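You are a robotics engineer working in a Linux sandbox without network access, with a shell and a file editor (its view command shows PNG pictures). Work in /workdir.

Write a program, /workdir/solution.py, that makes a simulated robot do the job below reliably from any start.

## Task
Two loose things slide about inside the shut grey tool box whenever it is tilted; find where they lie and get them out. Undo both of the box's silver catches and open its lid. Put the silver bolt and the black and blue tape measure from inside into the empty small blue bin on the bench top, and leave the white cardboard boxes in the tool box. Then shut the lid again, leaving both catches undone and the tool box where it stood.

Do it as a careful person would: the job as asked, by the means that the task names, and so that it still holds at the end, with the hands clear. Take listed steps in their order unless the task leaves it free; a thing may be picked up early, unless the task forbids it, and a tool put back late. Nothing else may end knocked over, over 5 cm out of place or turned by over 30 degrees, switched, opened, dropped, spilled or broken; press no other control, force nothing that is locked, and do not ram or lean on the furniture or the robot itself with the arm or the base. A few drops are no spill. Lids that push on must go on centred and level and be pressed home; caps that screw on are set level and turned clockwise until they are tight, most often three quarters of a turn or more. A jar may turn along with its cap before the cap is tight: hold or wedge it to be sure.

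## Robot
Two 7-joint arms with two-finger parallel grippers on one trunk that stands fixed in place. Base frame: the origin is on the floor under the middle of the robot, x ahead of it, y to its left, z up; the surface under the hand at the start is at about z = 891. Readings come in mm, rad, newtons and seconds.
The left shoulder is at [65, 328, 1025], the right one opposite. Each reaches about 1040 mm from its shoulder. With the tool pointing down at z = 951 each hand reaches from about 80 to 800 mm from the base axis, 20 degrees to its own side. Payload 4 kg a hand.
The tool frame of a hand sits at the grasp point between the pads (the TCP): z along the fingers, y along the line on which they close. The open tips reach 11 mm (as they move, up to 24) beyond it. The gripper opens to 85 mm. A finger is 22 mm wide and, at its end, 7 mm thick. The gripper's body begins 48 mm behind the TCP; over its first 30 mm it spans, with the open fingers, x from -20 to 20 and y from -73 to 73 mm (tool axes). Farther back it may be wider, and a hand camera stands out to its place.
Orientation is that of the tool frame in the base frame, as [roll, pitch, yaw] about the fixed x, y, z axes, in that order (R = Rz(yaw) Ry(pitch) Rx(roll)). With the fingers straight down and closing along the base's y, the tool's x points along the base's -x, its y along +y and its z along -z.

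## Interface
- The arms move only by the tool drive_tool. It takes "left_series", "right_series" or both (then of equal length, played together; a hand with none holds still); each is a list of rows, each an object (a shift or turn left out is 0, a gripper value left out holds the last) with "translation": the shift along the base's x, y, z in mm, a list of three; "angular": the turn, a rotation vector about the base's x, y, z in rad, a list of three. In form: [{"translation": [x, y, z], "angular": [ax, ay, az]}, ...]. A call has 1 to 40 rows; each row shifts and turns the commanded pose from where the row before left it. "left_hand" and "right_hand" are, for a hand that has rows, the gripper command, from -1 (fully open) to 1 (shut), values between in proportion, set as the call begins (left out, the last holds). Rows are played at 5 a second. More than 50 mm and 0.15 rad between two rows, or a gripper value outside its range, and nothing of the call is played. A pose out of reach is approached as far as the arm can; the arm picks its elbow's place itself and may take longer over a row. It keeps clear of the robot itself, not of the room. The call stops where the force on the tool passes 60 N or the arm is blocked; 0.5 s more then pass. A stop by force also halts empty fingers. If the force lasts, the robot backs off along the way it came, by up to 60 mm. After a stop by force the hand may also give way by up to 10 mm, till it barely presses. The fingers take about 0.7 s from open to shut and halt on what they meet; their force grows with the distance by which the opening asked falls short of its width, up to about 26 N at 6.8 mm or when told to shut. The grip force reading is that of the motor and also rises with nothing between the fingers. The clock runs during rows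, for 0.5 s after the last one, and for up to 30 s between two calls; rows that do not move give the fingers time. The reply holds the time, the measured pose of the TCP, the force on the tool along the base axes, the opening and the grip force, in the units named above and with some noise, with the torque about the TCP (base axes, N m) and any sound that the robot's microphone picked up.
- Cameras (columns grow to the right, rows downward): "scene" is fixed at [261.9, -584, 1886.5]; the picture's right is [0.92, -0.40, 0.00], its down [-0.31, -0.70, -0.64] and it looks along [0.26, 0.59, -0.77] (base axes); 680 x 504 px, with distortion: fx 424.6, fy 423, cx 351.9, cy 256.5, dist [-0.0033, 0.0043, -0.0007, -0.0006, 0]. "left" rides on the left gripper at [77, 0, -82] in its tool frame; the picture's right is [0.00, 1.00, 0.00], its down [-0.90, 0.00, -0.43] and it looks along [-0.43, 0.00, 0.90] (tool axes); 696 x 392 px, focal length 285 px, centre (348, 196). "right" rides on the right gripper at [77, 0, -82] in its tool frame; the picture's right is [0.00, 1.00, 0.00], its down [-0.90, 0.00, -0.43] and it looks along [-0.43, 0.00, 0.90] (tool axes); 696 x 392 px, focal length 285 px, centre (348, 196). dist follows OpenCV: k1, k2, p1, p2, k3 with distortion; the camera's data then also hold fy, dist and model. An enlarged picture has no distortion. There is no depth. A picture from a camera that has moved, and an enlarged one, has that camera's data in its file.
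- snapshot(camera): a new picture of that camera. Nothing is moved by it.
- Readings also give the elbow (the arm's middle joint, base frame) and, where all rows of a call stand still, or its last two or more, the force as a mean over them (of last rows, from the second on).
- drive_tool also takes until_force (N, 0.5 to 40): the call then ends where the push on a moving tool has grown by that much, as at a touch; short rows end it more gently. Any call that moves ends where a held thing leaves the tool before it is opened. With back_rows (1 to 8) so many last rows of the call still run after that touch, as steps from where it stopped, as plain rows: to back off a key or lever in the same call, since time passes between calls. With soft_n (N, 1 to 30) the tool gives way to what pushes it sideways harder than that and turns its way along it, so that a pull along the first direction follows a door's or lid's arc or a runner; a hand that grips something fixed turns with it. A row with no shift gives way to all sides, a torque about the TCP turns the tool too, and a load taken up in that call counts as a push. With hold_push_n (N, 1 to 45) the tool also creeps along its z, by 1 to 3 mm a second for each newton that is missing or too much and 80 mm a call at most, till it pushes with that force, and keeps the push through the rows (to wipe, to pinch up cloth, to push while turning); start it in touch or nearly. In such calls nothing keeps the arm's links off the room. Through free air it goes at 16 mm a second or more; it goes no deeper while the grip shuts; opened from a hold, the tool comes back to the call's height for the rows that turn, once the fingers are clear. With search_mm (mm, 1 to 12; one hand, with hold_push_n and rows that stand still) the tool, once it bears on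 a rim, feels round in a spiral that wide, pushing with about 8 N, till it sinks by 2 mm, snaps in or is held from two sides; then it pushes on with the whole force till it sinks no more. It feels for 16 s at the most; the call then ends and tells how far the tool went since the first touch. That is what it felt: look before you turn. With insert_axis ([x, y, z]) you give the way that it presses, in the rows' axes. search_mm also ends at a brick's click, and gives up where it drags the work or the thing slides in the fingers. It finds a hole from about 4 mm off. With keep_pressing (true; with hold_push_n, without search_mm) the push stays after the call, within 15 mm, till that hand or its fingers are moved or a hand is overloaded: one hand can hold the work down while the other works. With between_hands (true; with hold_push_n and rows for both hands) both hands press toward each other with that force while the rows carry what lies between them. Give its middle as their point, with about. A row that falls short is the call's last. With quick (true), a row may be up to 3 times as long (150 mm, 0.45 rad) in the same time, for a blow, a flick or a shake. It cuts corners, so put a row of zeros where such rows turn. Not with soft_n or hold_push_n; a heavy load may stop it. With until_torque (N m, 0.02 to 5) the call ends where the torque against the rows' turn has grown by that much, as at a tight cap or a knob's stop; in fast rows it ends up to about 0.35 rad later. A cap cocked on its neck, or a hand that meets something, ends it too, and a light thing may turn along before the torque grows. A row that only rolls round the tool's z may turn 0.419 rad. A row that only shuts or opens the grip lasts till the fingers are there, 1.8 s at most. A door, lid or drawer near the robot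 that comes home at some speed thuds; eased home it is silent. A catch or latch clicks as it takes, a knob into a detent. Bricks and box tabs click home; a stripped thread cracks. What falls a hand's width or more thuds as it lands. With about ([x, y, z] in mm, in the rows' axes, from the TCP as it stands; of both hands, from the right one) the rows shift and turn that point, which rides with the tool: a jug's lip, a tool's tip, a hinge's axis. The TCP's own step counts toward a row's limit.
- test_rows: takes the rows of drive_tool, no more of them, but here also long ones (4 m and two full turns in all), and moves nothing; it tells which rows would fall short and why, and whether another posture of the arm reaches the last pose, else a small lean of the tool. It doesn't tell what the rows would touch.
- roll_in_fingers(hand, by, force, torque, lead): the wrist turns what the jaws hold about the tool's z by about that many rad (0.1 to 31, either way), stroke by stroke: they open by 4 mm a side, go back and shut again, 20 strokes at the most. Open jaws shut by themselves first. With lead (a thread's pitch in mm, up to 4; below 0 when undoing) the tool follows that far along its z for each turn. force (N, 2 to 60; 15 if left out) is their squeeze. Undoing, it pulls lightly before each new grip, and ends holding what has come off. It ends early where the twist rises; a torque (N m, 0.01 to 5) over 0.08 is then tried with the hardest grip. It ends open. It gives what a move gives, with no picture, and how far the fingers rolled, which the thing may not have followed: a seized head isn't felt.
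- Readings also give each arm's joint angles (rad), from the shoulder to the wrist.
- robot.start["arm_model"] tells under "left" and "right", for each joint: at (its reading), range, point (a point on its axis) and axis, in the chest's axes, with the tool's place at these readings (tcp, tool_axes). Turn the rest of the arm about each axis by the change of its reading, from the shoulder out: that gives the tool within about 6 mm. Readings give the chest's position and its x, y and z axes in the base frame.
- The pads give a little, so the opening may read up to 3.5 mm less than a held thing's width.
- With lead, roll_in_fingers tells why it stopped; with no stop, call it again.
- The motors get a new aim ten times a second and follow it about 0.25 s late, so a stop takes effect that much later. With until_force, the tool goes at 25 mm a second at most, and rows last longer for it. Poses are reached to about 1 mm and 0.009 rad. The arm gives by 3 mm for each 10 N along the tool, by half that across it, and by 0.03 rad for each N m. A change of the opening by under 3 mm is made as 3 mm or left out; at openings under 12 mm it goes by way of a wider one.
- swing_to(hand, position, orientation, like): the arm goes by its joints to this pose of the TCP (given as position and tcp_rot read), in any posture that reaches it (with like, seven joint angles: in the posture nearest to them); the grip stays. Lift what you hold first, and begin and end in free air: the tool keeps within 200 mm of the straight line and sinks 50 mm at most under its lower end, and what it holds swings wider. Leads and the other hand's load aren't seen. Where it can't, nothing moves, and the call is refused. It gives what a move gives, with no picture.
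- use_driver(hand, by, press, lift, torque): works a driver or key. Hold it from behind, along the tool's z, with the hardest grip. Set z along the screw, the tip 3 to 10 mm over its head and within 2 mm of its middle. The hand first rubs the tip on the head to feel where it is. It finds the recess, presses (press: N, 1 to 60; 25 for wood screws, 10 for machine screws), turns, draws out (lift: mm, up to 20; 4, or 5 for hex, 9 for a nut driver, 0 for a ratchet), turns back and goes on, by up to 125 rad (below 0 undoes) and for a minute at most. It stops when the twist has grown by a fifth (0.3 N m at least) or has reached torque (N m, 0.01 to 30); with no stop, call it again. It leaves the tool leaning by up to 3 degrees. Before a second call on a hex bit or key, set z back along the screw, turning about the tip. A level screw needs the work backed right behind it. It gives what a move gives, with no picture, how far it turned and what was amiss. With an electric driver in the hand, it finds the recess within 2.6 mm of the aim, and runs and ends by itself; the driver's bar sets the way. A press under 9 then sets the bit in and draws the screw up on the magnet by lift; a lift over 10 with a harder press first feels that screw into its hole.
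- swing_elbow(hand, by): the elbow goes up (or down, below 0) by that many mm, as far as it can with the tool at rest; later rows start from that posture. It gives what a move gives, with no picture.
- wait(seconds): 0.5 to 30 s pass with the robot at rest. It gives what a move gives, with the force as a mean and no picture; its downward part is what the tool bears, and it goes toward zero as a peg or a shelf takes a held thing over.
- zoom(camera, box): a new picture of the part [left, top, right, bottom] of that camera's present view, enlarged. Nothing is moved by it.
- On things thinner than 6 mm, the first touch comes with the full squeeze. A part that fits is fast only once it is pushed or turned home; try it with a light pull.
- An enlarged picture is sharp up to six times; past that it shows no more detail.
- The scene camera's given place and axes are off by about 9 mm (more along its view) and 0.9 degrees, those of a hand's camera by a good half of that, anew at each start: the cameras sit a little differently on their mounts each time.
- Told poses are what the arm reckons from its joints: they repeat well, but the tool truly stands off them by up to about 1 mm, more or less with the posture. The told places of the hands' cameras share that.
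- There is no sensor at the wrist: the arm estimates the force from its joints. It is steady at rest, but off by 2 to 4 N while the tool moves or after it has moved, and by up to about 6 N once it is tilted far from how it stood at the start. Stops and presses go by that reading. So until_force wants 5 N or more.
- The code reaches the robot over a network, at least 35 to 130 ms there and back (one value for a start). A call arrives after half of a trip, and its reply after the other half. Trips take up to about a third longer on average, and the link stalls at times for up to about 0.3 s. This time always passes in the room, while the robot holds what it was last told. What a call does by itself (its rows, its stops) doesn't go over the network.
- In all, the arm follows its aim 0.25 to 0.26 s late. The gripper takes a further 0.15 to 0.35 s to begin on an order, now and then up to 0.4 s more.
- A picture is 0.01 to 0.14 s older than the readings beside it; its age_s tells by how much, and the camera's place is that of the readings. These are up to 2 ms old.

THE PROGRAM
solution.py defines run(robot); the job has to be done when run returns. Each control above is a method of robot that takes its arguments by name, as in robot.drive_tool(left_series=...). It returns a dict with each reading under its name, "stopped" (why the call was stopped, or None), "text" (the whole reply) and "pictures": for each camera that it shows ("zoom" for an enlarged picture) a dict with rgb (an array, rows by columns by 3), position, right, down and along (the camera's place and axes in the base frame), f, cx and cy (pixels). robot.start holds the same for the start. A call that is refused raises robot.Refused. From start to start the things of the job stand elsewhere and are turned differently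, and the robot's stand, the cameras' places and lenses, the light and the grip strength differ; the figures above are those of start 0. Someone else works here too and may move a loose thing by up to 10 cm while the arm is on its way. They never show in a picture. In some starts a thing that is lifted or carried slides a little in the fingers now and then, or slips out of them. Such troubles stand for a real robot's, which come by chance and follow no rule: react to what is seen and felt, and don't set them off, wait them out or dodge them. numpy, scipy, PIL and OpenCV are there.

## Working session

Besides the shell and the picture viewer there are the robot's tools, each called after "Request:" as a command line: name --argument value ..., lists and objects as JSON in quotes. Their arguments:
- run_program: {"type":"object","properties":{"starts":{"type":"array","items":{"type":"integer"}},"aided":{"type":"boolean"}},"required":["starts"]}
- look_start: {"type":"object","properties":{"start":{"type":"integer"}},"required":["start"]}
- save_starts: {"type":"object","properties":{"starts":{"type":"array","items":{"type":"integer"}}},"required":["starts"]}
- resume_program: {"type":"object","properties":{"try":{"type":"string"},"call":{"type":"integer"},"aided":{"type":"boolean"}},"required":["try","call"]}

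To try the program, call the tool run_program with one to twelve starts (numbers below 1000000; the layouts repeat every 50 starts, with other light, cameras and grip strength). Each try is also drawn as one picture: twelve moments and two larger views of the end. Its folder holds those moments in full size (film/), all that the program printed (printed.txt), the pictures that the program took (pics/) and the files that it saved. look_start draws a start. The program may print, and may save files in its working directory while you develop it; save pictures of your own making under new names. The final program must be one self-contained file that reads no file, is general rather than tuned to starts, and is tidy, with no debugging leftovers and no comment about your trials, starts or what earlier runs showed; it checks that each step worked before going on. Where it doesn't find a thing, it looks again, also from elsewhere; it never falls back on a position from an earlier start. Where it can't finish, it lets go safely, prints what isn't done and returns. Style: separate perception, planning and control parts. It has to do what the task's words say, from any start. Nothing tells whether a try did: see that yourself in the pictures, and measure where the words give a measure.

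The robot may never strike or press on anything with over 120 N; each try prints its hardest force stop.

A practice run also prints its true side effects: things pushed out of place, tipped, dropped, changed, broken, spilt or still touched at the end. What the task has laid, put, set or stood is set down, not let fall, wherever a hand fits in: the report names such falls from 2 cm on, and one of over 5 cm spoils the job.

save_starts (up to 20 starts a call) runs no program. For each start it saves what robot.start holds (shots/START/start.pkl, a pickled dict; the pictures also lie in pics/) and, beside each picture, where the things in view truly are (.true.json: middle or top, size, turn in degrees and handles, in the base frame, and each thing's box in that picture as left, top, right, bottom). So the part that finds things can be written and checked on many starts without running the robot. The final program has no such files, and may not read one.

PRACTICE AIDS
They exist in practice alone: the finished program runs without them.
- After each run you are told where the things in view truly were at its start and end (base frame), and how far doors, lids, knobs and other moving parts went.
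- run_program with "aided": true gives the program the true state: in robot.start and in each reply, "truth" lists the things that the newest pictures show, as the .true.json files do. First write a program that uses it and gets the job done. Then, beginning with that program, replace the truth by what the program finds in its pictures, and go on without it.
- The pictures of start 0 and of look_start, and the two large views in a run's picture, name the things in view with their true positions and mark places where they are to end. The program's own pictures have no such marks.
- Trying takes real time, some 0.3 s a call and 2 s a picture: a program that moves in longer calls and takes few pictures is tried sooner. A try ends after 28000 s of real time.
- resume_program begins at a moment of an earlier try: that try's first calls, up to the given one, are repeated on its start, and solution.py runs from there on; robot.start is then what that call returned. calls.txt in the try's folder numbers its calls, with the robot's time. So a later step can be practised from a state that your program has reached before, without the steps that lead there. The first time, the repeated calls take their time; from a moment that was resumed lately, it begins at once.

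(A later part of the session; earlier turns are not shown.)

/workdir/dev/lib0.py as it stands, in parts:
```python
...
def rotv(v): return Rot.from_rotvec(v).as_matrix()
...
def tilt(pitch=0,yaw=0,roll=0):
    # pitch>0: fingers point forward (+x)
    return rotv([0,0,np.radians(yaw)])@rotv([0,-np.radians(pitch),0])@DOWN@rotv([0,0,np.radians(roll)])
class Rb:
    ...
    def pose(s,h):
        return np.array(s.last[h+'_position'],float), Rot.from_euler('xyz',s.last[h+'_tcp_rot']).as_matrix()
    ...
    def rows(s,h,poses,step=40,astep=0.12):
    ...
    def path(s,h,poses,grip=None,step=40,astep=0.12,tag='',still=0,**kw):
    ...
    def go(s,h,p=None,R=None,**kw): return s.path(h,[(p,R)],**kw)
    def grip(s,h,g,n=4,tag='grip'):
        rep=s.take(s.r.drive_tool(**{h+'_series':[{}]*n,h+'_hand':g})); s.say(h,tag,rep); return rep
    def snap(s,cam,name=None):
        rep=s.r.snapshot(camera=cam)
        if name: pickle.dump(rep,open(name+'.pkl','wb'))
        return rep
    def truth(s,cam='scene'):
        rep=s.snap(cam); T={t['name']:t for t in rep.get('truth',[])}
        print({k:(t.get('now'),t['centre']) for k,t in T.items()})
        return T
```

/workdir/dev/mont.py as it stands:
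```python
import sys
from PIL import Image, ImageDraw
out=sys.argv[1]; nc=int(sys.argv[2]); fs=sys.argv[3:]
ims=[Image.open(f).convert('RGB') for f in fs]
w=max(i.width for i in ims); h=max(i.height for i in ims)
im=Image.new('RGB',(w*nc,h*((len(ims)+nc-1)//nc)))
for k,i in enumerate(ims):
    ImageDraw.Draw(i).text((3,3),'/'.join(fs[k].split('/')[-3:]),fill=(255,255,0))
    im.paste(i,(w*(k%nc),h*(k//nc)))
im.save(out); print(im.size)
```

View /workdir/m.png

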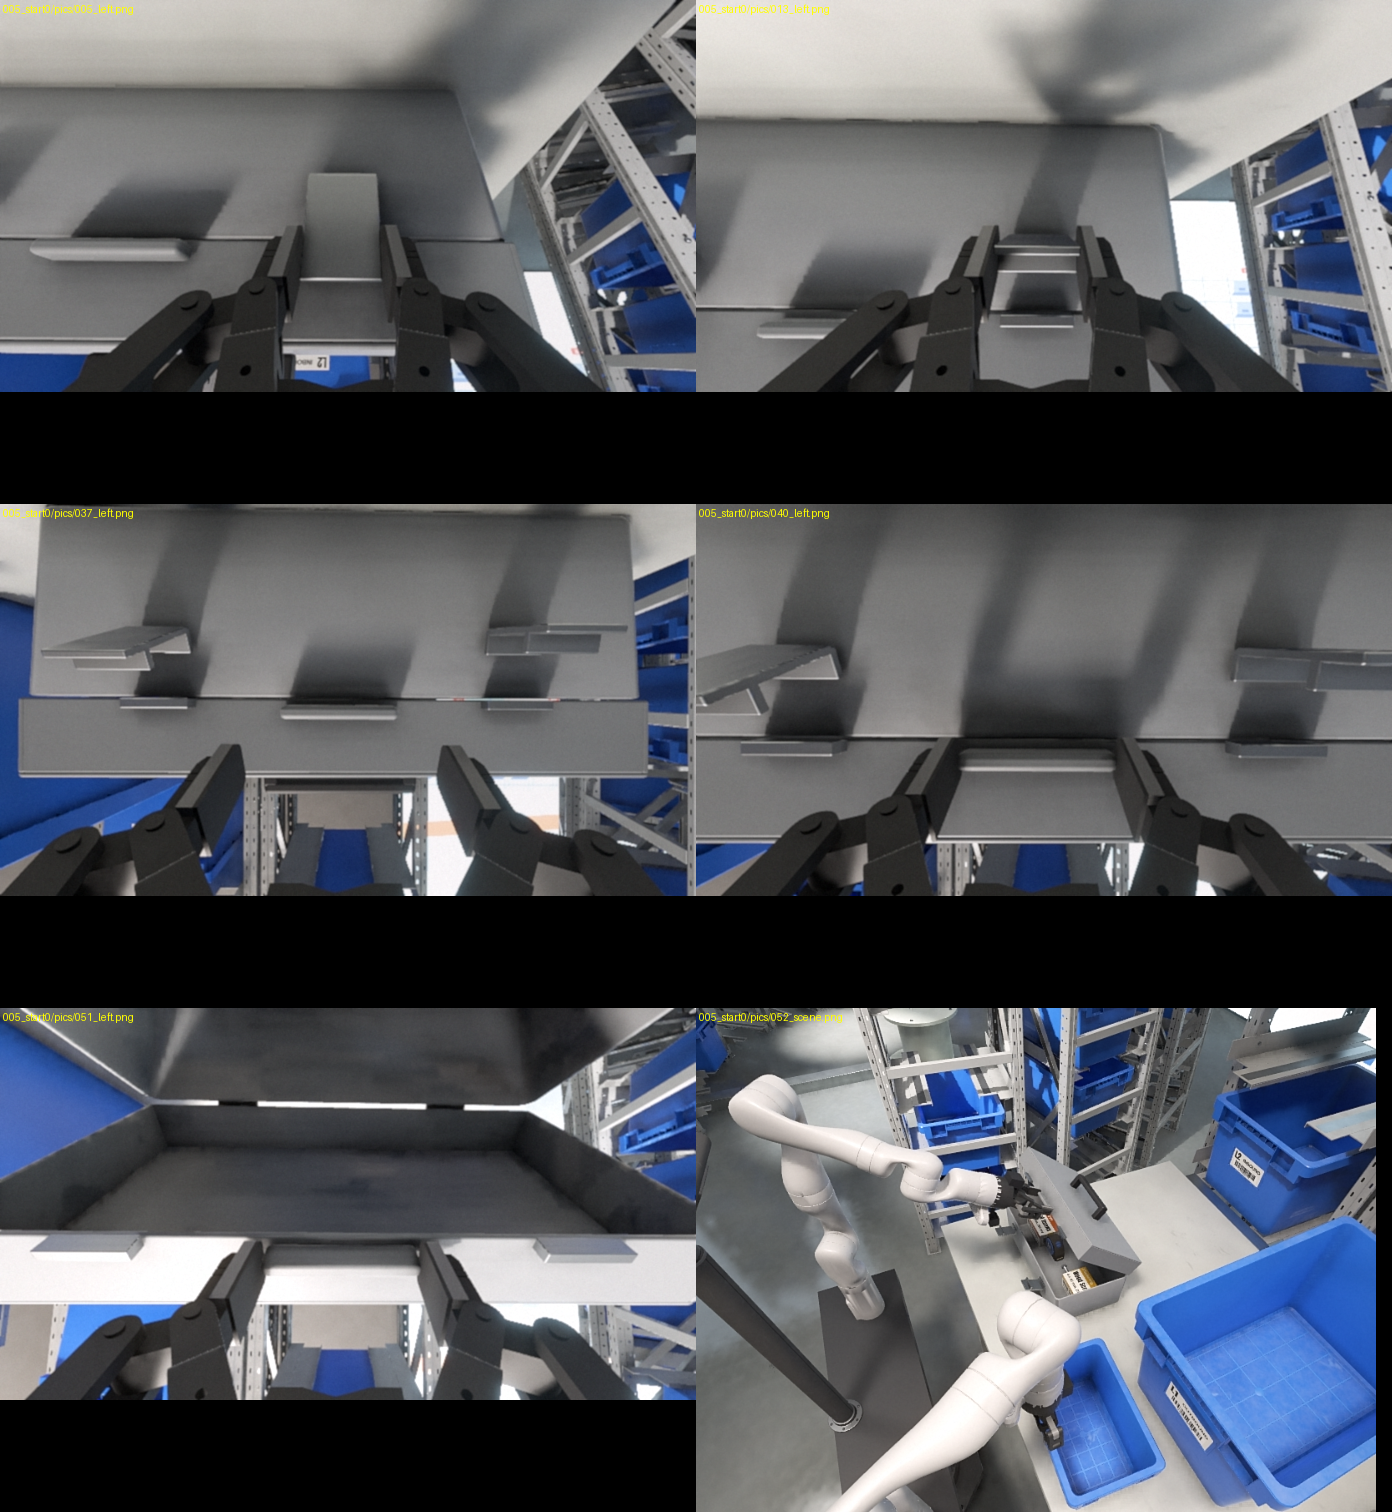

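```bash
cd /workdir; cat >> dev/lib0.py <<'E'
def ext(gap): return 11+np.sqrt(57.15**2-(gap/2-5.5)**2)-43.56
def gcmd(gap): return float(np.clip(1-2*gap/85,-1,1))
E
cat > dev/e3.py <<'E'
def run(robot):
    b=Rb(robot)
    pv=np.array([755,150,1015.])
    def at(a,r=np.array([-224,0,8.])): return pv+rotv([0,np.radians(a),0])@r
    def tcp(a,pitch):
        R=tilt(pitch); return at(a)-R[:,2]*9,R
    for tgt in ([900,0,1200],[500,-300,1200]):
        rep=robot.test_rows(left_series=b.rows('left',[(tgt,tilt(0,-90))],step=200,astep=1)); print({k:v for k,v in rep.items() if k!='truth'})
    for a in range(50,106,9):
        b.path('left',[tcp(a,59)],step=10,tag=f'a{a}')
    b.truth('scene')
    b.snap('left')
    b.grip('left',-1)
    p,R=b.pose('left')
    b.go('left',p-R[:,2]*60+[0,0,20],R)
    b.truth('scene')
    b.go('left',[640,150,1200],tilt(0))
    b.go('left',[650,150,1150],tilt(-15))
    b.snap('left')
    b.go('left',[665,150,1040],tilt(0))
    T=b.truth('left'); print(T)
    robot.zoom(camera='left',box=[200,110,500,280])
    b.go('left',[640,150,1200],tilt(0))
    b.go('left',p-R[:,2]*60+[0,0,20],R)
    b.go('left',p,R)
    b.grip('left',-0.55)
    for a in range(95,59,-9):
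        b.path('left',[tcp(a,59)],step=10,tag=f'a{a}')
    b.truth('scene')
    b.grip('left',-1)
    b.truth('scene')
    print(robot.wait(seconds=3)['text'])
    b.truth('scene')
E
cat dev/lib0.py dev/e3.py > solution.py
```

```text
(no output)
```

Request:
resume_program --try "runs/005_start0" --call 43 --aided true

```text
start 0: the program ran to its end; ended at 91 s after 33 calls; force stops 0; side effects: none; picture: runs/006_start0/film.png
truly, at the start (base frame, mm): left tool box catch middle [534.0, 260.0, 1009.0], turned to 0.0 degrees (shut 0.0, open 80.0); right tool box catch middle [534.0, 40.0, 1009.0], turned to 0.0 degrees (shut 0.0, open 80.0); tool box lid middle [648.0, 150.0, 1057.0], turned to -0.0 degrees (shut 0.0, open 105.0); small storage bin middle [479.0, -338.0, 966.0], turned 177.0 degrees; tool box middle [653.0, 150.0, 954.0], turned -90.0 degrees
truly, at the end (base frame, mm): left tool box catch middle [519.0, 264.0, 979.0], turned to 79.1 degrees (shut 0.0, open 80.0); right tool box catch middle [517.0, 44.0, 986.0], turned to 65.5 degrees (shut 0.0, open 80.0); tool box lid middle [754.0, 152.0, 1132.0], turned to 68.3 degrees (shut 0.0, open 105.0); bolt middle [649.0, 103.0, 904.0], turned -90.0 degrees; small storage bin middle [479.0, -338.0, 966.0], turned 177.0 degrees; tape measure middle [649.0, 195.0, 928.0], turned -90.0 degrees; tool box middle [652.0, 153.0, 954.0], turned -90.0 degrees; box of short screws middle [653.0, 17.0, 921.0], turned -90.0 degrees; box of long screws middle [650.0, 290.0, 921.0], turned -90.0 degrees
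truly, parts that move: left tool box catch turns from 0 (shut) to 80 (open) degrees: 0 at the start, 0 to 79.1 on the way, 79.1 at the end; right tool box catch turns from 0 (shut) to 80 (open) degrees: 0 at the start, 0 to 65.5 on the way, 65.5 at the end; tool box lid turns from 0 (shut) to 105 (open) degrees: -0 at the start, -0 to 105 on the way, 68.3 at the end
eft t 83.6 [704.4, 151.7, 1240.2] [3.138, 1.028, -3.14] F [1.3, 4.3, 3.3] T [0.42, -0.19, -0.35] gap 70.0 13.4 stop None []
a68 left t 84.9 [670.9, 151.8, 1230.6] [3.141, 1.031, -3.134] F [-1.0, 6.0, 6.2] T [0.57, 0.0, -0.04] gap 70.0 13.2 stop None []
{'left tool box catch': (79.0, [519.0, 264.0, 979.0]), 'right tool box catch': (65.5, [517.0, 44.0, 986.0]), 'tool box lid': (68.6, [755.0, 152.0, 1132.0]), 'bolt': (None, [649.0, 103.0, 904.0]), 'small storage bin': (None, [479.0, -338.0, 966.0]), 'tape measure': (None, [649.0, 195.0, 928.0]), 'tool box': (None, [652.0, 153.0, 954.0]), 'box of short screws': (None, [653.0, 17.0, 921.0]), 'box of long screws': (None, [650.0, 290.0, 921.0])}
grip left t 87.6 [669.8, 151.9, 1230.2] [3.138, 1.031, -3.138] F [0.0, -1.1, 1.0] T [0.35, -0.04, -0.13] gap 84.8 0.1 stop None []
{'left tool box catch': (79.1, [519.0, 264.0, 979.0]), 'right tool box catch': (65.5, [517.0, 44.0, 986.0]), 'tool box lid': (68.3, [754.0, 152.0, 1132.0]), 'bolt': (None, [649.0, 103.0, 904.0]), 'small storage bin': (None, [479.0, -338.0, 966.0]), 'tape measure': (None, [649.0, 195.0, 928.0]), 'tool box': (None, [652.0, 153.0, 954.0]), 'box of short screws': (None, [653.0, 17.0, 921.0]), 'box of long screws': (None, [650.0, 290.0, 921.0])}
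clock: 91.2
left_position: [669.8, 151.9, 1230.2]
left_tcp_rot: [3.138, 1.031, -3.138]
left_ft_force: [-0.1, -1.1, 1.0]
left_mean force: [-0.07, -1.1, 1.05]
left_ft_torque: [0.34, -0.05, -0.14]
left_finger_gap: 84.8
left_finger_force: 0.0
left_joint angles: [0.695, 0.185, 0.265, 1.546, 0.698, 0.559, 2.244]
left_elbow: [124.0, 284.1, 1438.0]
right_position: [374.1, -335.7, 1129.6]
right_tcp_rot: [3.141, 0.002, 3.14]
right_ft_force: [-0.2, 1.1, 0.4]
right_mean force: [-0.19, 1.06, 0.34]
right_ft_torque: [0.12, 0.0, -0.04]
right_finger_gap: 85.2
right_finger_force: 0.0
right_joint angles: [-1.229, 0.442, -1.775, 1.567, 0.433, 1.66, 2.613]
right_elbow: [106.0, -498.1, 1408.0]
chest position: [-0.2, 0.2, 1024.8]
chest axes: [[1.0, 0.0, 0.0], [0.0, 1.0, 0.0], [0.0, 0.0, 1.0]]
{'left tool box catch': (79.1, [519.0, 264.0, 979.0]), 'right tool box catch': (65.5, [517.0, 44.0, 986.0]), 'tool box lid': (68.3, [754.0, 152.0, 1132.0]), 'bolt': (None, [649.0, 103.0, 904.0]), 'small storage bin': (None, [479.0, -338.0, 966.0]), 'tape measure': (None, [649.0, 195.0, 928.0]), 'tool box': (None, [652.0, 153.0, 954.0]), 'box of short screws': (None, [653.0, 17.0, 921.0]), 'box of long screws': (None, [650.0, 290.0, 921.0])}
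```

```bash
cd /workdir; head -2 runs/006_start0/printed.txt; sed -n 3,10p runs/006_start0/printed.txt | cut -c1-200; grep "'name': 'bolt'" runs/006_start0/printed.txt | grep -o "'name': '\(bolt\|tape\|box of\)[^}]*}"; ls runs/006_start0/pics/*.png | tr '\n' ' '; python3 dev/mont.py m.png 2 $(ls runs/006_start0/pics/*.png | grep -v 000_ | sed -n '1,6p')
```

```text
{'stopped': None, 'text': 'left hand would fall short: row 1, 2 (row 1: joint 7 at its end (1 is at the shoulder); short by 20.0 mm and 0.105 rad; no clear posture reaches the last pose from here)', 'left hand would fall short': 'row 1, 2 (row 1: joint 7 at its end (1 is at the shoulder); short by 20.0 mm and 0.105 rad; no clear posture reaches the last pose from here)', 'pictures': {}}
{'stopped': None, 'text': 'left hand would fall short: row 2, 3 (row 2: joint 7 at its end (1 is at the shoulder); short by 15.0 mm and 0.07 rad; no clear posture reaches the last pose from here)', 'left hand would fall short': 'row 2, 3 (row 2: joint 7 at its end (1 is at the shoulder); short by 15.0 mm and 0.07 rad; no clear posture reaches the last pose from here)', 'pictures': {}}
a50 left t 54.6 [609.0, 149.5, 1196.2] [3.136, 1.03, 3.135] F [2.2, -6.6, -5.3] T [0.62, -0.27, -0.21] gap 70.0 15.4 stop None []
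a59 left t 56.0 [637.8, 149.1, 1214.9] [3.138, 1.03, 3.136] F [0.7, -8.1, -5.4] T [0.59, -0.3, -0.06] gap 70.0 15.4 stop None []
a68 left t 57.3 [671.0, 148.7, 1230.2] [-3.131, 1.032, -3.135] F [0.1, -8.2, -4.7] T [0.47, -0.18, -0.33] gap 70.0 15.1 stop None []
a77 left t 58.7 [704.6, 150.1, 1240.0] [-3.133, 1.026, -3.129] F [0.0, -8.6, -3.9] T [0.68, -0.25, 0.09] gap 70.0 15.4 stop None []
a86 left t 60.0 [739.5, 150.1, 1243.9] [-3.14, 1.028, -3.136] F [-0.3, -7.9, -2.3] T [0.54, 0.02, -0.23] gap 70.0 15.1 stop None []
a95 left t 61.4 [774.8, 150.5, 1242.3] [3.138, 1.03, -3.14] F [0.0, -7.1, -1.7] T [0.34, -0.1, -0.23] gap 70.0 15.3 stop None []
a104 left t 62.7 [808.1, 150.8, 1235.5] [3.133, 1.035, 3.133] F [-4.1, -6.3, -2.0] T [0.49, -0.05, 0.17] gap 70.0 15.3 stop None []
{'left tool box catch': (78.9, [519.0, 265.0, 980.0]), 'right tool box catch': (65.3, [516.0, 45.0, 986.0]), 'tool box lid': (105.0, [824.0, 152.0, 1110.0]), 'bolt': (None, [649.0, 103.0, 904.0]), 'sm
'name': 'bolt', 'centre': [649.0, 103.0, 904.0], 'size': [58.0, 20.0, 17.0], 'yaw': -90.0, 'tilt': 0, 'foot_top_z': [895.0, 912.0]}
'name': 'tape measure', 'centre': [649.0, 195.0, 928.0], 'size': [72.0, 32.0, 67.0], 'yaw': -90.0, 'tilt': 1, 'foot_top_z': [895.0, 962.0]}
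'name': 'box of short screws', 'centre': [653.0, 17.0, 921.0], 'size': [112.0, 72.0, 52.0], 'yaw': -90.0, 'tilt': 0, 'foot_top_z': [895.0, 947.0]}
'name': 'box of long screws', 'centre': [650.0, 290.0, 921.0], 'size': [112.0, 72.0, 52.0], 'yaw': -90.0, 'tilt': 0, 'foot_top_z': [895.0, 947.0]}
runs/006_start0/pics/053_scene.png runs/006_start0/pics/064_scene.png runs/006_start0/pics/065_left.png runs/006_start0/pics/068_scene.png runs/006_start0/pics/071_left.png runs/006_start0/pics/073_left.png runs/006_start0/pics/074_zoom.png runs/006_start0/pics/086_scene.png runs/006_start0/pics/088_scene.png runs/006_start0/pics/090_scene.png (1392, 1512)
```

View /workdir/m.png

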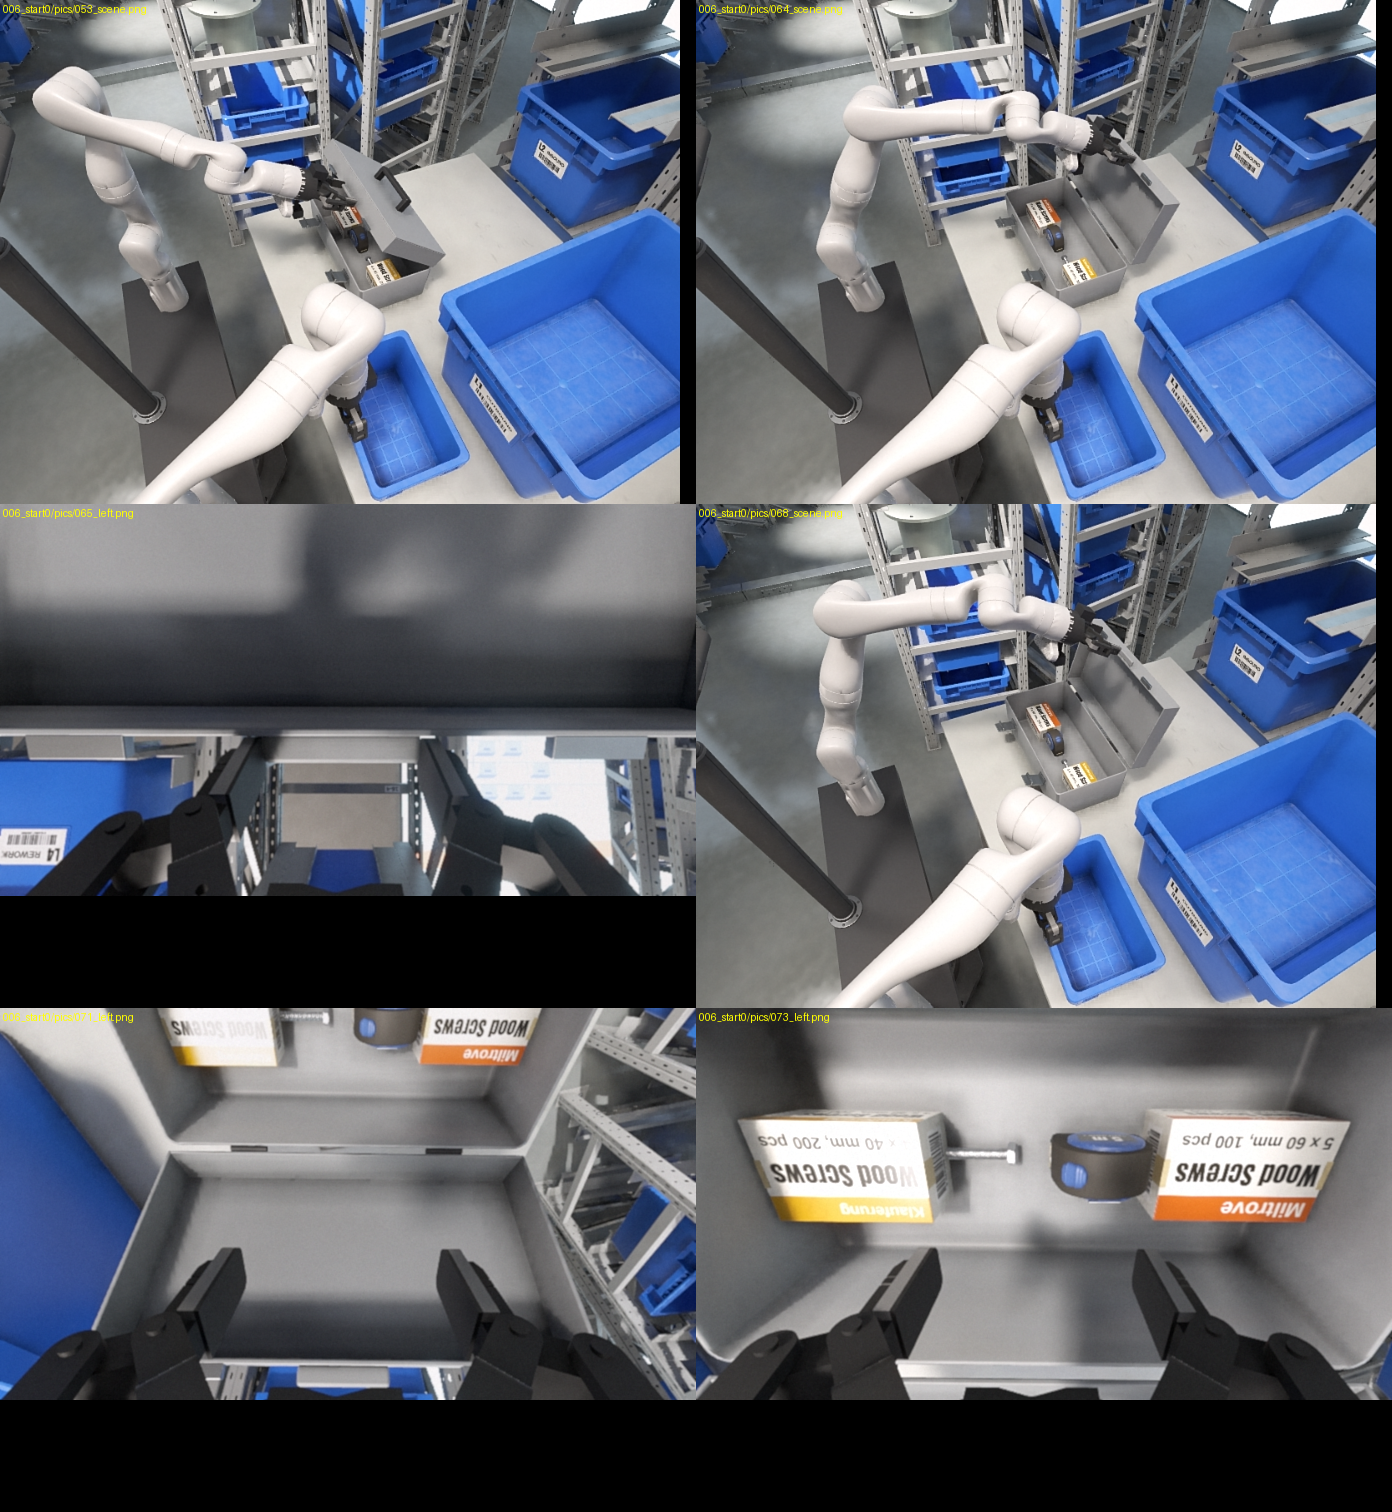

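```bash
cd /workdir; cat > dev/e4.py <<'E'
def run(robot):
    b=Rb(robot)
    T={t['name']:t for t in robot.start['truth']}
    S={}
    def loc():
        l=T['tool box lid']; a=np.array(T['left tool box catch']['pivot'])-T['right tool box catch']['pivot']
        S['yaw']=np.degrees(np.arctan2(-a[0],a[1])); S['R']=rotv([0,0,np.radians(S['yaw'])])
        S['o']=np.array(l['pivot'])-S['R']@[107,0,1015]
    loc()
    def W(p,pitch,yaw=0): return S['o']+S['R']@np.array(p,float),tilt(pitch,yaw+S['yaw'])
    def shot(cam,name):
        rep=b.snap(cam,name); T.update({t['name']:t for t in rep['truth']}); loc()
    def ok(poses):
        rep=robot.test_rows(left_series=b.rows('left',poses,step=300,astep=1)); print(rep['text'][:200]); return 'fall short:' not in rep['text'] or 'no row' in rep['text']
    p,R=b.pose('left')
    b.path('left',[(p+[0,0,100],R),W([-130,0,1230],0)]); shot('left','A')
    for pt in (40,30,20,10):
        if ok([W([-170,0,1070],pt)]): break
    b.path('left',[W([-170,0,1070],pt)]); shot('left','B')
    for y in (110,-110):
        def tcp(a,pitch,back=0):
            R=tilt(pitch); g=np.array([-106,y,985])+rotv([0,-np.radians(a),0])@[-12.5,0,46]
            return W(g+R[:,2]*(6-ext(36)-back)+R[:,0]*5,pitch)
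        for p0,p1 in((30,50),(25,35),(20,20),(10,10)):
            if ok([tcp(0,p0,50)]+[tcp(a,p0+(p1-p0)*a/80) for a in(0,40,80)]): break
        b.path('left',[tcp(0,p0,50)],grip=gcmd(56)); shot('left',f'C{y}')
        b.path('left',[tcp(0,p0)],step=15)
        b.grip('left',gcmd(32))
        b.path('left',[tcp(a,p0+(p1-p0)*a/80) for a in range(5,81,5)],tag='arc')
        b.grip('left',gcmd(56))
        p,R=b.pose('left'); b.go('left',p+[0,0,80],R)
    def tcp(a,pitch,back=0):
        R=tilt(pitch); L=rotv([0,np.radians(a),0]); g=np.array([107,0,1015])+L@[-226,0,8]
        return W(g+R[:,2]*(6-ext(70)-back),pitch)
    for p0,p1 in((60,55),(45,45),(35,35),(25,30),(15,30)):
        if ok([tcp(0,p0,50)]+[tcp(a,p0+(p1-p0)*a/100) for a in range(0,101,20)]): break
    b.path('left',[tcp(0,p0,50)],grip=-1); shot('left','D')
    b.path('left',[tcp(0,p0)],step=15)
    b.grip('left',gcmd(66))
    b.path('left',[tcp(a,p0+(p1-p0)*a/100) for a in range(3,103,3)],tag='arc')
    b.grip('left',-1)
    b.path('left',[tcp(102,p1,50)]); shot('left','E')
    b.path('left',[W([-60,0,1200],0),W([-60,0,1100],-10)]); shot('left','F')
    b.path('left',[W([-10,-20,1090],0,90)]); shot('left','G')
    shot('scene','H')
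    print(b.last['left_joint angles'])
    for k,t in T.items():
        if 'size' in t: print('ITEM',k,np.round(S['R'].T@(t['centre']-S['o'])),t['size'],round(t['yaw']-S['yaw']),t['tilt'])
E
cat dev/lib0.py dev/e4.py > solution.py
```

```text
(no output)
```

Request:
run_program --starts '[2,5,20,27]' --aided true

```text
start 2: the program ran to its end; ended at 51 s after 37 calls; force stops 0; side effects: none; picture: runs/007_start2/film.png
truly, at the start (base frame, mm): left tool box catch middle [434.0, 310.0, 1009.0], turned to 0.0 degrees (shut 0.0, open 80.0); right tool box catch middle [434.0, 90.0, 1009.0], turned to 0.0 degrees (shut 0.0, open 80.0); tool box lid middle [548.0, 200.0, 1057.0], turned to -0.0 degrees (shut 0.0, open 105.0); small storage bin middle [345.0, -317.0, 966.0], turned 168.0 degrees; tool box middle [553.0, 200.0, 954.0], turned -90.0 degrees
truly, at the end (base frame, mm): left tool box catch middle [420.0, 310.0, 979.0], turned to 80.0 degrees (shut 0.0, open 80.0); right tool box catch middle [421.0, 90.0, 979.0], turned to 80.0 degrees (shut 0.0, open 80.0); tool box lid middle [727.0, 201.0, 1110.0], turned to 105.0 degrees (shut 0.0, open 105.0); bolt middle [551.0, 151.0, 904.0], turned -90.0 degrees; small storage bin middle [345.0, -317.0, 966.0], turned 168.0 degrees; tape measure middle [550.0, 242.0, 928.0], turned -90.0 degrees; tool box middle [554.0, 201.0, 954.0], turned -90.0 degrees; box of short screws middle [556.0, 64.0, 921.0], turned -90.0 degrees; box of long screws middle [551.0, 337.0, 921.0], turned -90.0 degrees
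truly, parts that move: left tool box catch turns from 0 (shut) to 80 (open) degrees: 0 at the start, 0 to 80 on the way, 80 at the end; right tool box catch turns from 0 (shut) to 80 (open) degrees: 0 at the start, 0 to 80 on the way, 80 at the end; tool box lid turns from 0 (shut) to 105 (open) degrees: -0 at the start, -0 to 105 on the way, 105 at the end
12, 3.135] F [0.2, 0.0, 0.2] T [-0.1, -0.05, -0.01] gap 56.2 0.1 stop None []
every row is in reach
 left t 19.8 [394.1, 89.2, 1086.5] [3.135, 0.524, -3.14] F [0.7, 0.7, 0.4] T [-0.16, 0.12, 0.07] gap 56.2 0.1 stop None []
 left t 21.2 [418.8, 90.6, 1043.4] [-3.141, 0.52, 3.14] F [-0.4, -0.6, 0.3] T [-0.07, -0.35, 0.2] gap 56.2 0.0 stop None []
grip left t 23.0 [418.6, 90.1, 1043.4] [-3.14, 0.52, 3.14] F [-0.6, -0.9, -0.6] T [-0.06, -0.24, 0.28] gap 35.9 9.1 stop None []
arc left t 26.8 [380.6, 90.1, 990.8] [-3.136, 0.88, -3.14] F [3.7, 2.2, 7.0] T [-0.06, -0.24, 0.05] gap 35.9 9.7 stop None []
grip left t 29.0 [380.6, 90.1, 990.7] [-3.136, 0.88, 3.141] F [1.5, 1.7, -0.4] T [-0.14, -0.03, 0.15] gap 56.2 0.1 stop None []
 left t 30.0 [379.6, 90.2, 1067.9] [-3.135, 0.876, -3.142] F [0.7, 0.4, 1.2] T [-0.15, 0.06, -0.01] gap 56.2 0.0 stop None []
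left hand would fall short: row 1, 2 (row 1: joint 4 at its end (1 is at the shoulder); short by 11.0 mm and 0.017 rad; another posture of the arm reaches the last pose)
every row is in reach
 left t 31.4 [388.7, 200.0, 1066.2] [3.14, 0.787, -3.138] F [0.8, 1.0, -0.1] T [-0.2, -0.27, 0.01] gap 84.6 0.1 stop None []
 left t 32.9 [423.3, 200.6, 1029.5] [3.136, 0.786, 3.138] F [0.8, -0.5, -0.1] T [-0.3, 0.02, 0.12] gap 84.6 0.1 stop None []
grip left t 34.6 [422.8, 200.0, 1029.7] [3.135, 0.786, 3.138] F [1.1, 0.3, -0.4] T [-0.04, 0.07, 0.07] gap 69.8 9.4 stop None []
arc left t 42.0 [705.6, 200.9, 1240.7] [-3.138, 0.775, -3.136] F [-1.8, 1.7, -13.2] T [-0.18, -0.11, 0.03] gap 69.8 9.8 stop None []
grip left t 44.0 [705.2, 199.8, 1242.0] [-3.136, 0.784, -3.137] F [0.9, 0.9, -0.2] T [-0.24, 0.0, -0.05] gap 84.6 0.1 stop None []
 left t 45.0 [668.7, 200.3, 1277.3] [-3.136, 0.786, -3.136] F [0.1, 0.9, 0.3] T [-0.08, 0.05, 0.0] gap 84.6 0.0 stop None []
 left t 47.7 [491.2, 200.2, 1100.0] [3.138, -0.175, 3.138] F [-0.1, -1.3, 1.4] T [0.03, 0.11, 0.08] gap 84.6 0.1 stop None []
 left t 51.2 [541.8, 180.4, 1090.7] [-3.136, -0.003, -1.564] F [-0.4, -1.0, 0.3] T [-0.07, 0.15, 0.12] gap 84.6 0.0 stop None []
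[2.904, -0.6, 2.147, 1.133, 0.496, 1.637, 0.935]
ITEM small storage bin [-208. -517.  966.] [200.0, 300.0, 150.0] 168 0
ITEM tool box [  3.   0. 954.] [400.0, 215.0, 127.0] -90 0
ITEM bolt [ -0. -50. 904.] [58.0, 20.0, 17.0] -90 0
ITEM tape measure [ -1.  41. 928.] [72.0, 32.0, 67.0] -90 1
ITEM box of long screws [  1. 136. 921.] [112.0, 72.0, 52.0] -90 0
ITEM box of short screws [   4. -137.  921.] [112.0, 72.0, 52.0] -90 0

start 5: the program ran to its end; ended at 55 s after 37 calls; force stops 0; side effects: none; picture: runs/007_start5/film.png
truly, at the start (base frame, mm): left tool box catch middle [484.0, 360.0, 1009.0], turned to 0.0 degrees (shut 0.0, open 80.0); right tool box catch middle [484.0, 140.0, 1009.0], turned to 0.0 degrees (shut 0.0, open 80.0); tool box lid middle [598.0, 250.0, 1057.0], turned to -0.0 degrees (shut 0.0, open 105.0); small storage bin middle [379.0, -175.0, 966.0], turned 0.0 degrees
truly, at the end (base frame, mm): left tool box catch middle [469.0, 360.0, 979.0], turned to 80.0 degrees (shut 0.0, open 80.0); right tool box catch middle [469.0, 140.0, 979.0], turned to 80.0 degrees (shut 0.0, open 80.0); tool box lid middle [775.0, 250.0, 1110.0], turned to 105.0 degrees (shut 0.0, open 105.0); bolt middle [600.0, 200.0, 904.0], turned -90.0 degrees; small storage bin middle [379.0, -175.0, 966.0], turned 0.0 degrees; tape measure middle [599.0, 292.0, 928.0], turned -90.0 degrees; tool box middle [603.0, 250.0, 954.0], turned -90.0 degrees; box of short screws middle [605.0, 114.0, 921.0], turned -90.0 degrees; box of long screws middle [600.0, 386.0, 921.0], turned -90.0 degrees
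truly, parts that move: left tool box catch turns from 0 (shut) to 80 (open) degrees: 0 at the start, 0 to 80 on the way, 80 at the end; right tool box catch turns from 0 (shut) to 80 (open) degrees: 0 at the start, 0 to 80 on the way, 80 at the end; tool box lid turns from 0 (shut) to 105 (open) degrees: -0 at the start, -0 to 105 on the way, 105 at the end
1] T [0.16, -0.13, -0.03] gap 55.9 0.1 stop None []
every row is in reach
 left t 22.3 [444.0, 140.2, 1086.5] [-3.14, 0.522, -3.14] F [-1.5, -0.4, 1.4] T [0.01, 0.11, -0.03] gap 55.9 0.0 stop None []
 left t 23.9 [468.2, 141.3, 1043.7] [-3.138, 0.524, -3.14] F [-1.2, 0.8, 1.1] T [-0.1, -0.01, -0.03] gap 55.9 0.0 stop None []
grip left t 25.9 [468.1, 140.0, 1044.0] [-3.137, 0.524, 3.141] F [-2.0, -1.6, 1.1] T [-0.2, -0.12, -0.07] gap 36.0 10.9 stop None []
arc left t 30.5 [430.9, 139.7, 990.3] [3.14, 0.88, -3.141] F [-3.2, -1.0, 7.4] T [-0.07, 0.03, -0.31] gap 36.0 11.2 stop None []
grip left t 33.0 [430.9, 139.7, 990.4] [3.14, 0.88, -3.141] F [-2.8, 0.9, 2.9] T [-0.14, 0.09, -0.23] gap 55.9 0.2 stop None []
 left t 34.3 [430.6, 140.7, 1068.3] [3.138, 0.873, 3.138] F [-2.9, -0.2, 2.0] T [-0.04, 0.06, -0.01] gap 55.9 0.0 stop None []
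left hand would fall short: row 1, 2 (row 1: joint 1, 4 at its end (1 is at the shoulder); short by 24.0 mm and 0.035 rad; another posture of the arm reaches the last pose)
every row is in reach
 left t 36.0 [438.3, 249.6, 1064.4] [3.136, 0.784, 3.14] F [-1.9, -0.4, 1.1] T [-0.09, -0.16, -0.1] gap 84.8 0.0 stop None []
 left t 37.7 [472.8, 249.9, 1031.5] [-3.136, 0.786, -3.135] F [-1.7, 0.2, 2.0] T [-0.04, 0.16, -0.07] gap 84.8 0.0 stop None []
grip left t 39.5 [474.0, 249.9, 1031.7] [-3.137, 0.785, -3.137] F [-3.5, -0.3, 2.8] T [0.26, -0.03, 0.04] gap 70.0 10.9 stop None []
arc left t 47.0 [753.9, 250.2, 1240.2] [-3.138, 0.782, 3.14] F [-2.8, -1.8, -6.2] T [-0.22, 0.07, -0.04] gap 70.0 11.4 stop None []
grip left t 48.8 [754.0, 250.4, 1241.8] [-3.139, 0.784, 3.14] F [-1.6, 0.8, 2.0] T [-0.29, -0.03, -0.07] gap 85.2 0.1 stop None []
 left t 49.8 [718.7, 249.9, 1276.8] [-3.14, 0.79, -3.136] F [-1.1, 0.9, 1.4] T [-0.11, 0.12, -0.11] gap 85.2 0.1 stop None []
 left t 52.7 [540.8, 250.3, 1099.5] [3.14, -0.18, 3.135] F [-0.7, 0.5, 0.0] T [-0.06, -0.29, -0.17] gap 85.2 0.1 stop None []
 left t 54.3 [550.3, 246.2, 1096.5] [3.123, -0.134, -2.811] F [-1.0, -0.1, 1.1] T [-0.04, -0.16, -0.02] gap 85.2 0.1 stop None []
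[0.668, 0.836, 1.506, 0.972, -0.874, 2.047, -3.06]
ITEM small storage bin [-221. -425.  966.] [200.0, 300.0, 150.0] 0 0
ITEM tool box [  3.   0. 954.] [400.0, 215.0, 127.0] -90 0
ITEM bolt [  0. -50. 904.] [58.0, 20.0, 17.0] -90 0
ITEM tape measure [ -1.  42. 928.] [72.0, 32.0, 67.0] -90 1
ITEM box of long screws [  0. 136. 921.] [112.0, 72.0, 52.0] -90 0
ITEM box of short screws [   5. -136.  921.] [112.0, 72.0, 52.0] -90 0

start 20: the program ran to its end; ended at 30 s after 48 calls; force stops 0; side effects: none; picture: runs/007_start20/film.png
truly, at the start (base frame, mm): left tool box catch middle [477.0, 208.0, 1009.0], turned to 0.0 degrees (shut 0.0, open 80.0); right tool box catch middle [632.0, 52.0, 1009.0], turned to 0.0 degrees (shut 0.0, open 80.0); tool box lid middle [635.0, 210.0, 1057.0], turned to -0.0 degrees (shut 0.0, open 105.0); small storage bin middle [789.0, -242.0, 966.0], turned -128.0 degrees; tool box middle [639.0, 215.0, 954.0], turned -45.0 degrees
truly, at the end (base frame, mm): left tool box catch middle [477.0, 208.0, 1009.0], turned to 0.0 degrees (shut 0.0, open 80.0); right tool box catch middle [632.0, 52.0, 1009.0], turned to 0.0 degrees (shut 0.0, open 80.0); tool box lid middle [635.0, 210.0, 1057.0], turned to -0.0 degrees (shut 0.0, open 105.0); small storage bin middle [789.0, -242.0, 966.0], turned -128.0 degrees; tool box middle [639.0, 215.0, 954.0], turned -45.0 degrees
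truly, parts that move: left tool box catch turns from 0 (shut) to 80 (open) degrees: 0 at the start, 0 to 0 on the way, 0 at the end; right tool box catch turns from 0 (shut) to 80 (open) degrees: 0 at the start, 0 to 0 on the way, 0 at the end; tool box lid turns from 0 (shut) to 105 (open) degrees: -0 at the start, -0 to -0 on the way, -0 at the end
 [0.27, -0.18, -0.09] gap 32.3 0.1 stop None []
grip left t 18.9 [465.5, 204.5, 1086.2] [-3.14, 0.162, -2.454] F [-1.1, -1.9, 0.9] T [0.28, -0.18, -0.09] gap 56.3 0.1 stop None []
 left t 19.6 [464.4, 206.3, 1095.2] [-3.131, 0.161, -2.463] F [1.5, -1.2, 0.6] T [0.11, 0.13, -0.14] gap 56.3 0.0 stop None []
left hand would fall short: row 1, 2, 3, 4, 5, 6, 7 (row 1: joint 6, 7 at its end (1 is at the shoulder); short by 120.0 mm and 0.803 rad; another posture of the arm reaches the last pose)
left hand would fall short: row 1, 2, 3, 4, 5, 6, 7 (row 1: joint 6, 7 at its end (1 is at the shoulder); short by 120.0 mm and 0.593 rad; another posture of the arm reaches the last pose)
left hand would fall short: row 1, 2, 3, 4, 5, 6, 7 (row 1: joint 6, 7 at its end (1 is at the shoulder); short by 121.0 mm and 0.454 rad; no clear posture reaches the last pose from here; it does wit
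left hand would fall short: row 1, 2, 3, 4, 5, 6, 7 (row 1: joint 6, 7 at its end (1 is at the shoulder); short by 119.0 mm and 0.279 rad; no clear posture reaches the last pose from here; it does wit
left hand would fall short: row 1, 2, 3, 4, 5, 6, 7 (row 1: joint 6, 7 at its end (1 is at the shoulder); short by 118.0 mm and 0.157 rad; no clear posture reaches the last pose from here; it does wit
 left t 21.4 [465.7, 205.8, 1095.0] [-3.131, 0.169, -2.461] F [1.5, -1.6, 0.1] T [0.29, 0.0, -0.08] gap 85.1 0.2 stop None []
 left t 22.3 [467.7, 204.7, 1091.8] [-3.131, 0.169, -2.463] F [0.7, -0.7, 0.7] T [0.12, 0.06, -0.02] gap 85.1 0.0 stop None []
grip left t 24.1 [467.7, 204.7, 1091.9] [-3.131, 0.169, -2.463] F [0.7, -0.8, 0.8] T [0.14, 0.06, -0.01] gap 66.6 0.0 stop None []
arc left t 24.9 [468.6, 203.5, 1090.7] [-3.129, 0.178, -2.461] F [0.5, 0.1, 0.7] T [-0.11, 0.03, 0.09] gap 66.6 0.0 stop None []
grip left t 26.7 [468.6, 203.6, 1090.7] [-3.129, 0.178, -2.461] F [0.5, 0.2, 0.7] T [-0.11, 0.03, 0.08] gap 85.1 0.1 stop None []
 left t 27.5 [475.4, 207.0, 1095.6] [-3.129, 0.187, -2.461] F [-0.4, 1.1, -0.9] T [-0.12, -0.11, -0.25] gap 85.1 0.0 stop None []
 left t 28.4 [476.2, 207.7, 1096.8] [-3.128, 0.187, -2.47] F [0.1, 0.5, -0.3] T [-0.07, -0.16, -0.06] gap 85.1 0.1 stop None []
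 left t 29.4 [476.9, 209.5, 1095.9] [-3.129, 0.187, -2.461] F [0.0, 0.5, -0.6] T [0.0, -0.1, 0.02] gap 85.1 0.1 stop None []
[-2.112, -1.101, -0.881, 1.456, -1.096, 2.049, -3.063]
ITEM small storage bin [-215. -428.  966.] [200.0, 300.0, 150.0] -173 0
ITEM tool box [  4.   0. 954.] [400.0, 215.0, 127.0] -90 0

start 27: the program ran to its end; ended at 54 s after 39 calls; force stops 0; side effects: none; picture: runs/007_start27/film.png
truly, at the start (base frame, mm): left tool box catch middle [123.0, 632.0, 1009.0], turned to 0.0 degrees (shut 0.0, open 80.0); right tool box catch middle [279.0, 477.0, 1009.0], turned to 0.0 degrees (shut 0.0, open 80.0); tool box lid middle [281.0, 635.0, 1057.0], turned to -0.0 degrees (shut 0.0, open 105.0); small storage bin middle [530.0, 126.0, 966.0], turned 37.0 degrees; tool box middle [285.0, 639.0, 954.0], turned -45.0 degrees
truly, at the end (base frame, mm): left tool box catch middle [112.0, 619.0, 979.0], turned to 80.0 degrees (shut 0.0, open 80.0); right tool box catch middle [269.0, 464.0, 979.0], turned to 80.0 degrees (shut 0.0, open 80.0); tool box lid middle [406.0, 759.0, 1110.0], turned to 105.0 degrees (shut 0.0, open 105.0); bolt middle [318.0, 599.0, 904.0], turned -45.0 degrees; small storage bin middle [530.0, 126.0, 966.0], turned 37.0 degrees; tape measure middle [253.0, 663.0, 928.0], turned -45.0 degrees; tool box middle [285.0, 637.0, 954.0], turned -45.0 degrees; box of short screws middle [383.0, 542.0, 921.0], turned -45.0 degrees; box of long screws middle [186.0, 730.0, 921.0], turned -44.0 degrees
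truly, parts that move: left tool box catch turns from 0 (shut) to 80 (open) degrees: 0 at the start, 0 to 80 on the way, 80 at the end; right tool box catch turns from 0 (shut) to 80 (open) degrees: 0 at the start, 0 to 80 on the way, 80 at the end; tool box lid turns from 0 (shut) to 105 (open) degrees: -0 at the start, -0 to 105 on the way, 105 at the end
34, -0.03] gap 55.7 0.0 stop None []
 left t 22.0 [270.1, 467.9, 1045.8] [-3.136, 0.353, -2.356] F [0.7, -3.1, 0.6] T [0.31, 0.21, -0.04] gap 55.7 0.1 stop None []
grip left t 24.3 [269.9, 468.0, 1045.9] [-3.138, 0.353, -2.356] F [0.6, -3.2, 0.5] T [0.37, 0.25, -0.05] gap 35.8 20.6 stop None []
arc left t 28.1 [245.9, 443.5, 999.3] [3.14, 0.361, -2.356] F [1.2, -0.3, 10.1] T [0.4, 0.11, 0.04] gap 35.8 20.4 stop None []
grip left t 30.2 [245.8, 443.4, 999.3] [3.14, 0.36, -2.356] F [1.0, -2.4, 0.7] T [0.18, 0.24, 0.01] gap 55.7 0.1 stop None []
 left t 31.2 [245.4, 442.2, 1075.3] [3.138, 0.351, -2.356] F [-0.5, -0.3, -1.7] T [-0.02, 0.04, -0.13] gap 55.7 0.1 stop None []
left hand would fall short: row 1, 2, 3 (row 1: joint 4 at its end (1 is at the shoulder); short by 34.0 mm and 0.209 rad; another posture of the arm reaches the last pose)
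left hand would fall short: row 2 (row 2: joint 4 at its end (1 is at the shoulder); short by 13.0 mm and 0.0 rad; another posture of the arm reaches the last pose)
every row is in reach
 left t 32.7 [174.3, 527.8, 1071.5] [-3.136, 0.611, -2.358] F [0.5, -1.2, 0.8] T [-0.02, 0.26, -0.05] gap 85.1 0.2 stop None []
 left t 34.2 [195.5, 547.2, 1032.2] [-3.142, 0.611, -2.353] F [-0.2, -1.1, 2.1] T [-0.03, 0.32, -0.01] gap 85.1 0.1 stop None []
grip left t 36.1 [195.0, 548.2, 1033.5] [3.135, 0.611, -2.354] F [-0.6, -0.2, 2.9] T [0.57, 0.91, 0.06] gap 70.1 19.7 stop None []
arc left t 44.6 [394.0, 746.7, 1239.1] [-3.14, 0.597, -2.349] F [-2.5, -0.4, -3.0] T [-0.02, 0.32, -0.02] gap 70.1 20.4 stop None []
grip left t 46.8 [393.9, 746.5, 1238.9] [-3.14, 0.595, -2.349] F [0.6, -1.7, 0.4] T [0.18, 0.27, 0.02] gap 85.1 0.0 stop None []
 left t 47.8 [373.1, 726.0, 1287.1] [-3.142, 0.625, -2.356] F [0.6, -2.0, 1.5] T [0.07, 0.34, 0.04] gap 85.1 0.1 stop None []
 left t 50.2 [241.1, 591.6, 1099.7] [-3.137, -0.177, -2.348] F [2.1, -1.0, 0.0] T [0.23, 0.32, -0.23] gap 85.1 0.1 stop None []
 left t 54.0 [275.9, 607.8, 1091.4] [3.108, -0.042, -1.187] F [1.0, -2.8, -1.5] T [0.35, 0.1, -0.17] gap 85.1 0.0 stop None []
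[-0.052, 0.932, 2.15, 1.597, -0.798, 2.049, -3.061]
ITEM small storage bin [-188. -533.  966.] [200.0, 300.0, 150.0] -8 0
ITEM tool box [  3.  -0. 954.] [400.0, 215.0, 127.0] -90 0
ITEM box of long screws [ -0. 136. 921.] [112.0, 72.0, 52.0] -89 0
ITEM bolt [ -1. -50. 904.] [58.0, 20.0, 17.0] -90 0
ITEM tape measure [ -1.  41. 928.] [72.0, 32.0, 67.0] -90 1
ITEM box of short screws [   4. -137.  921.] [112.0, 72.0, 52.0] -90 0
```

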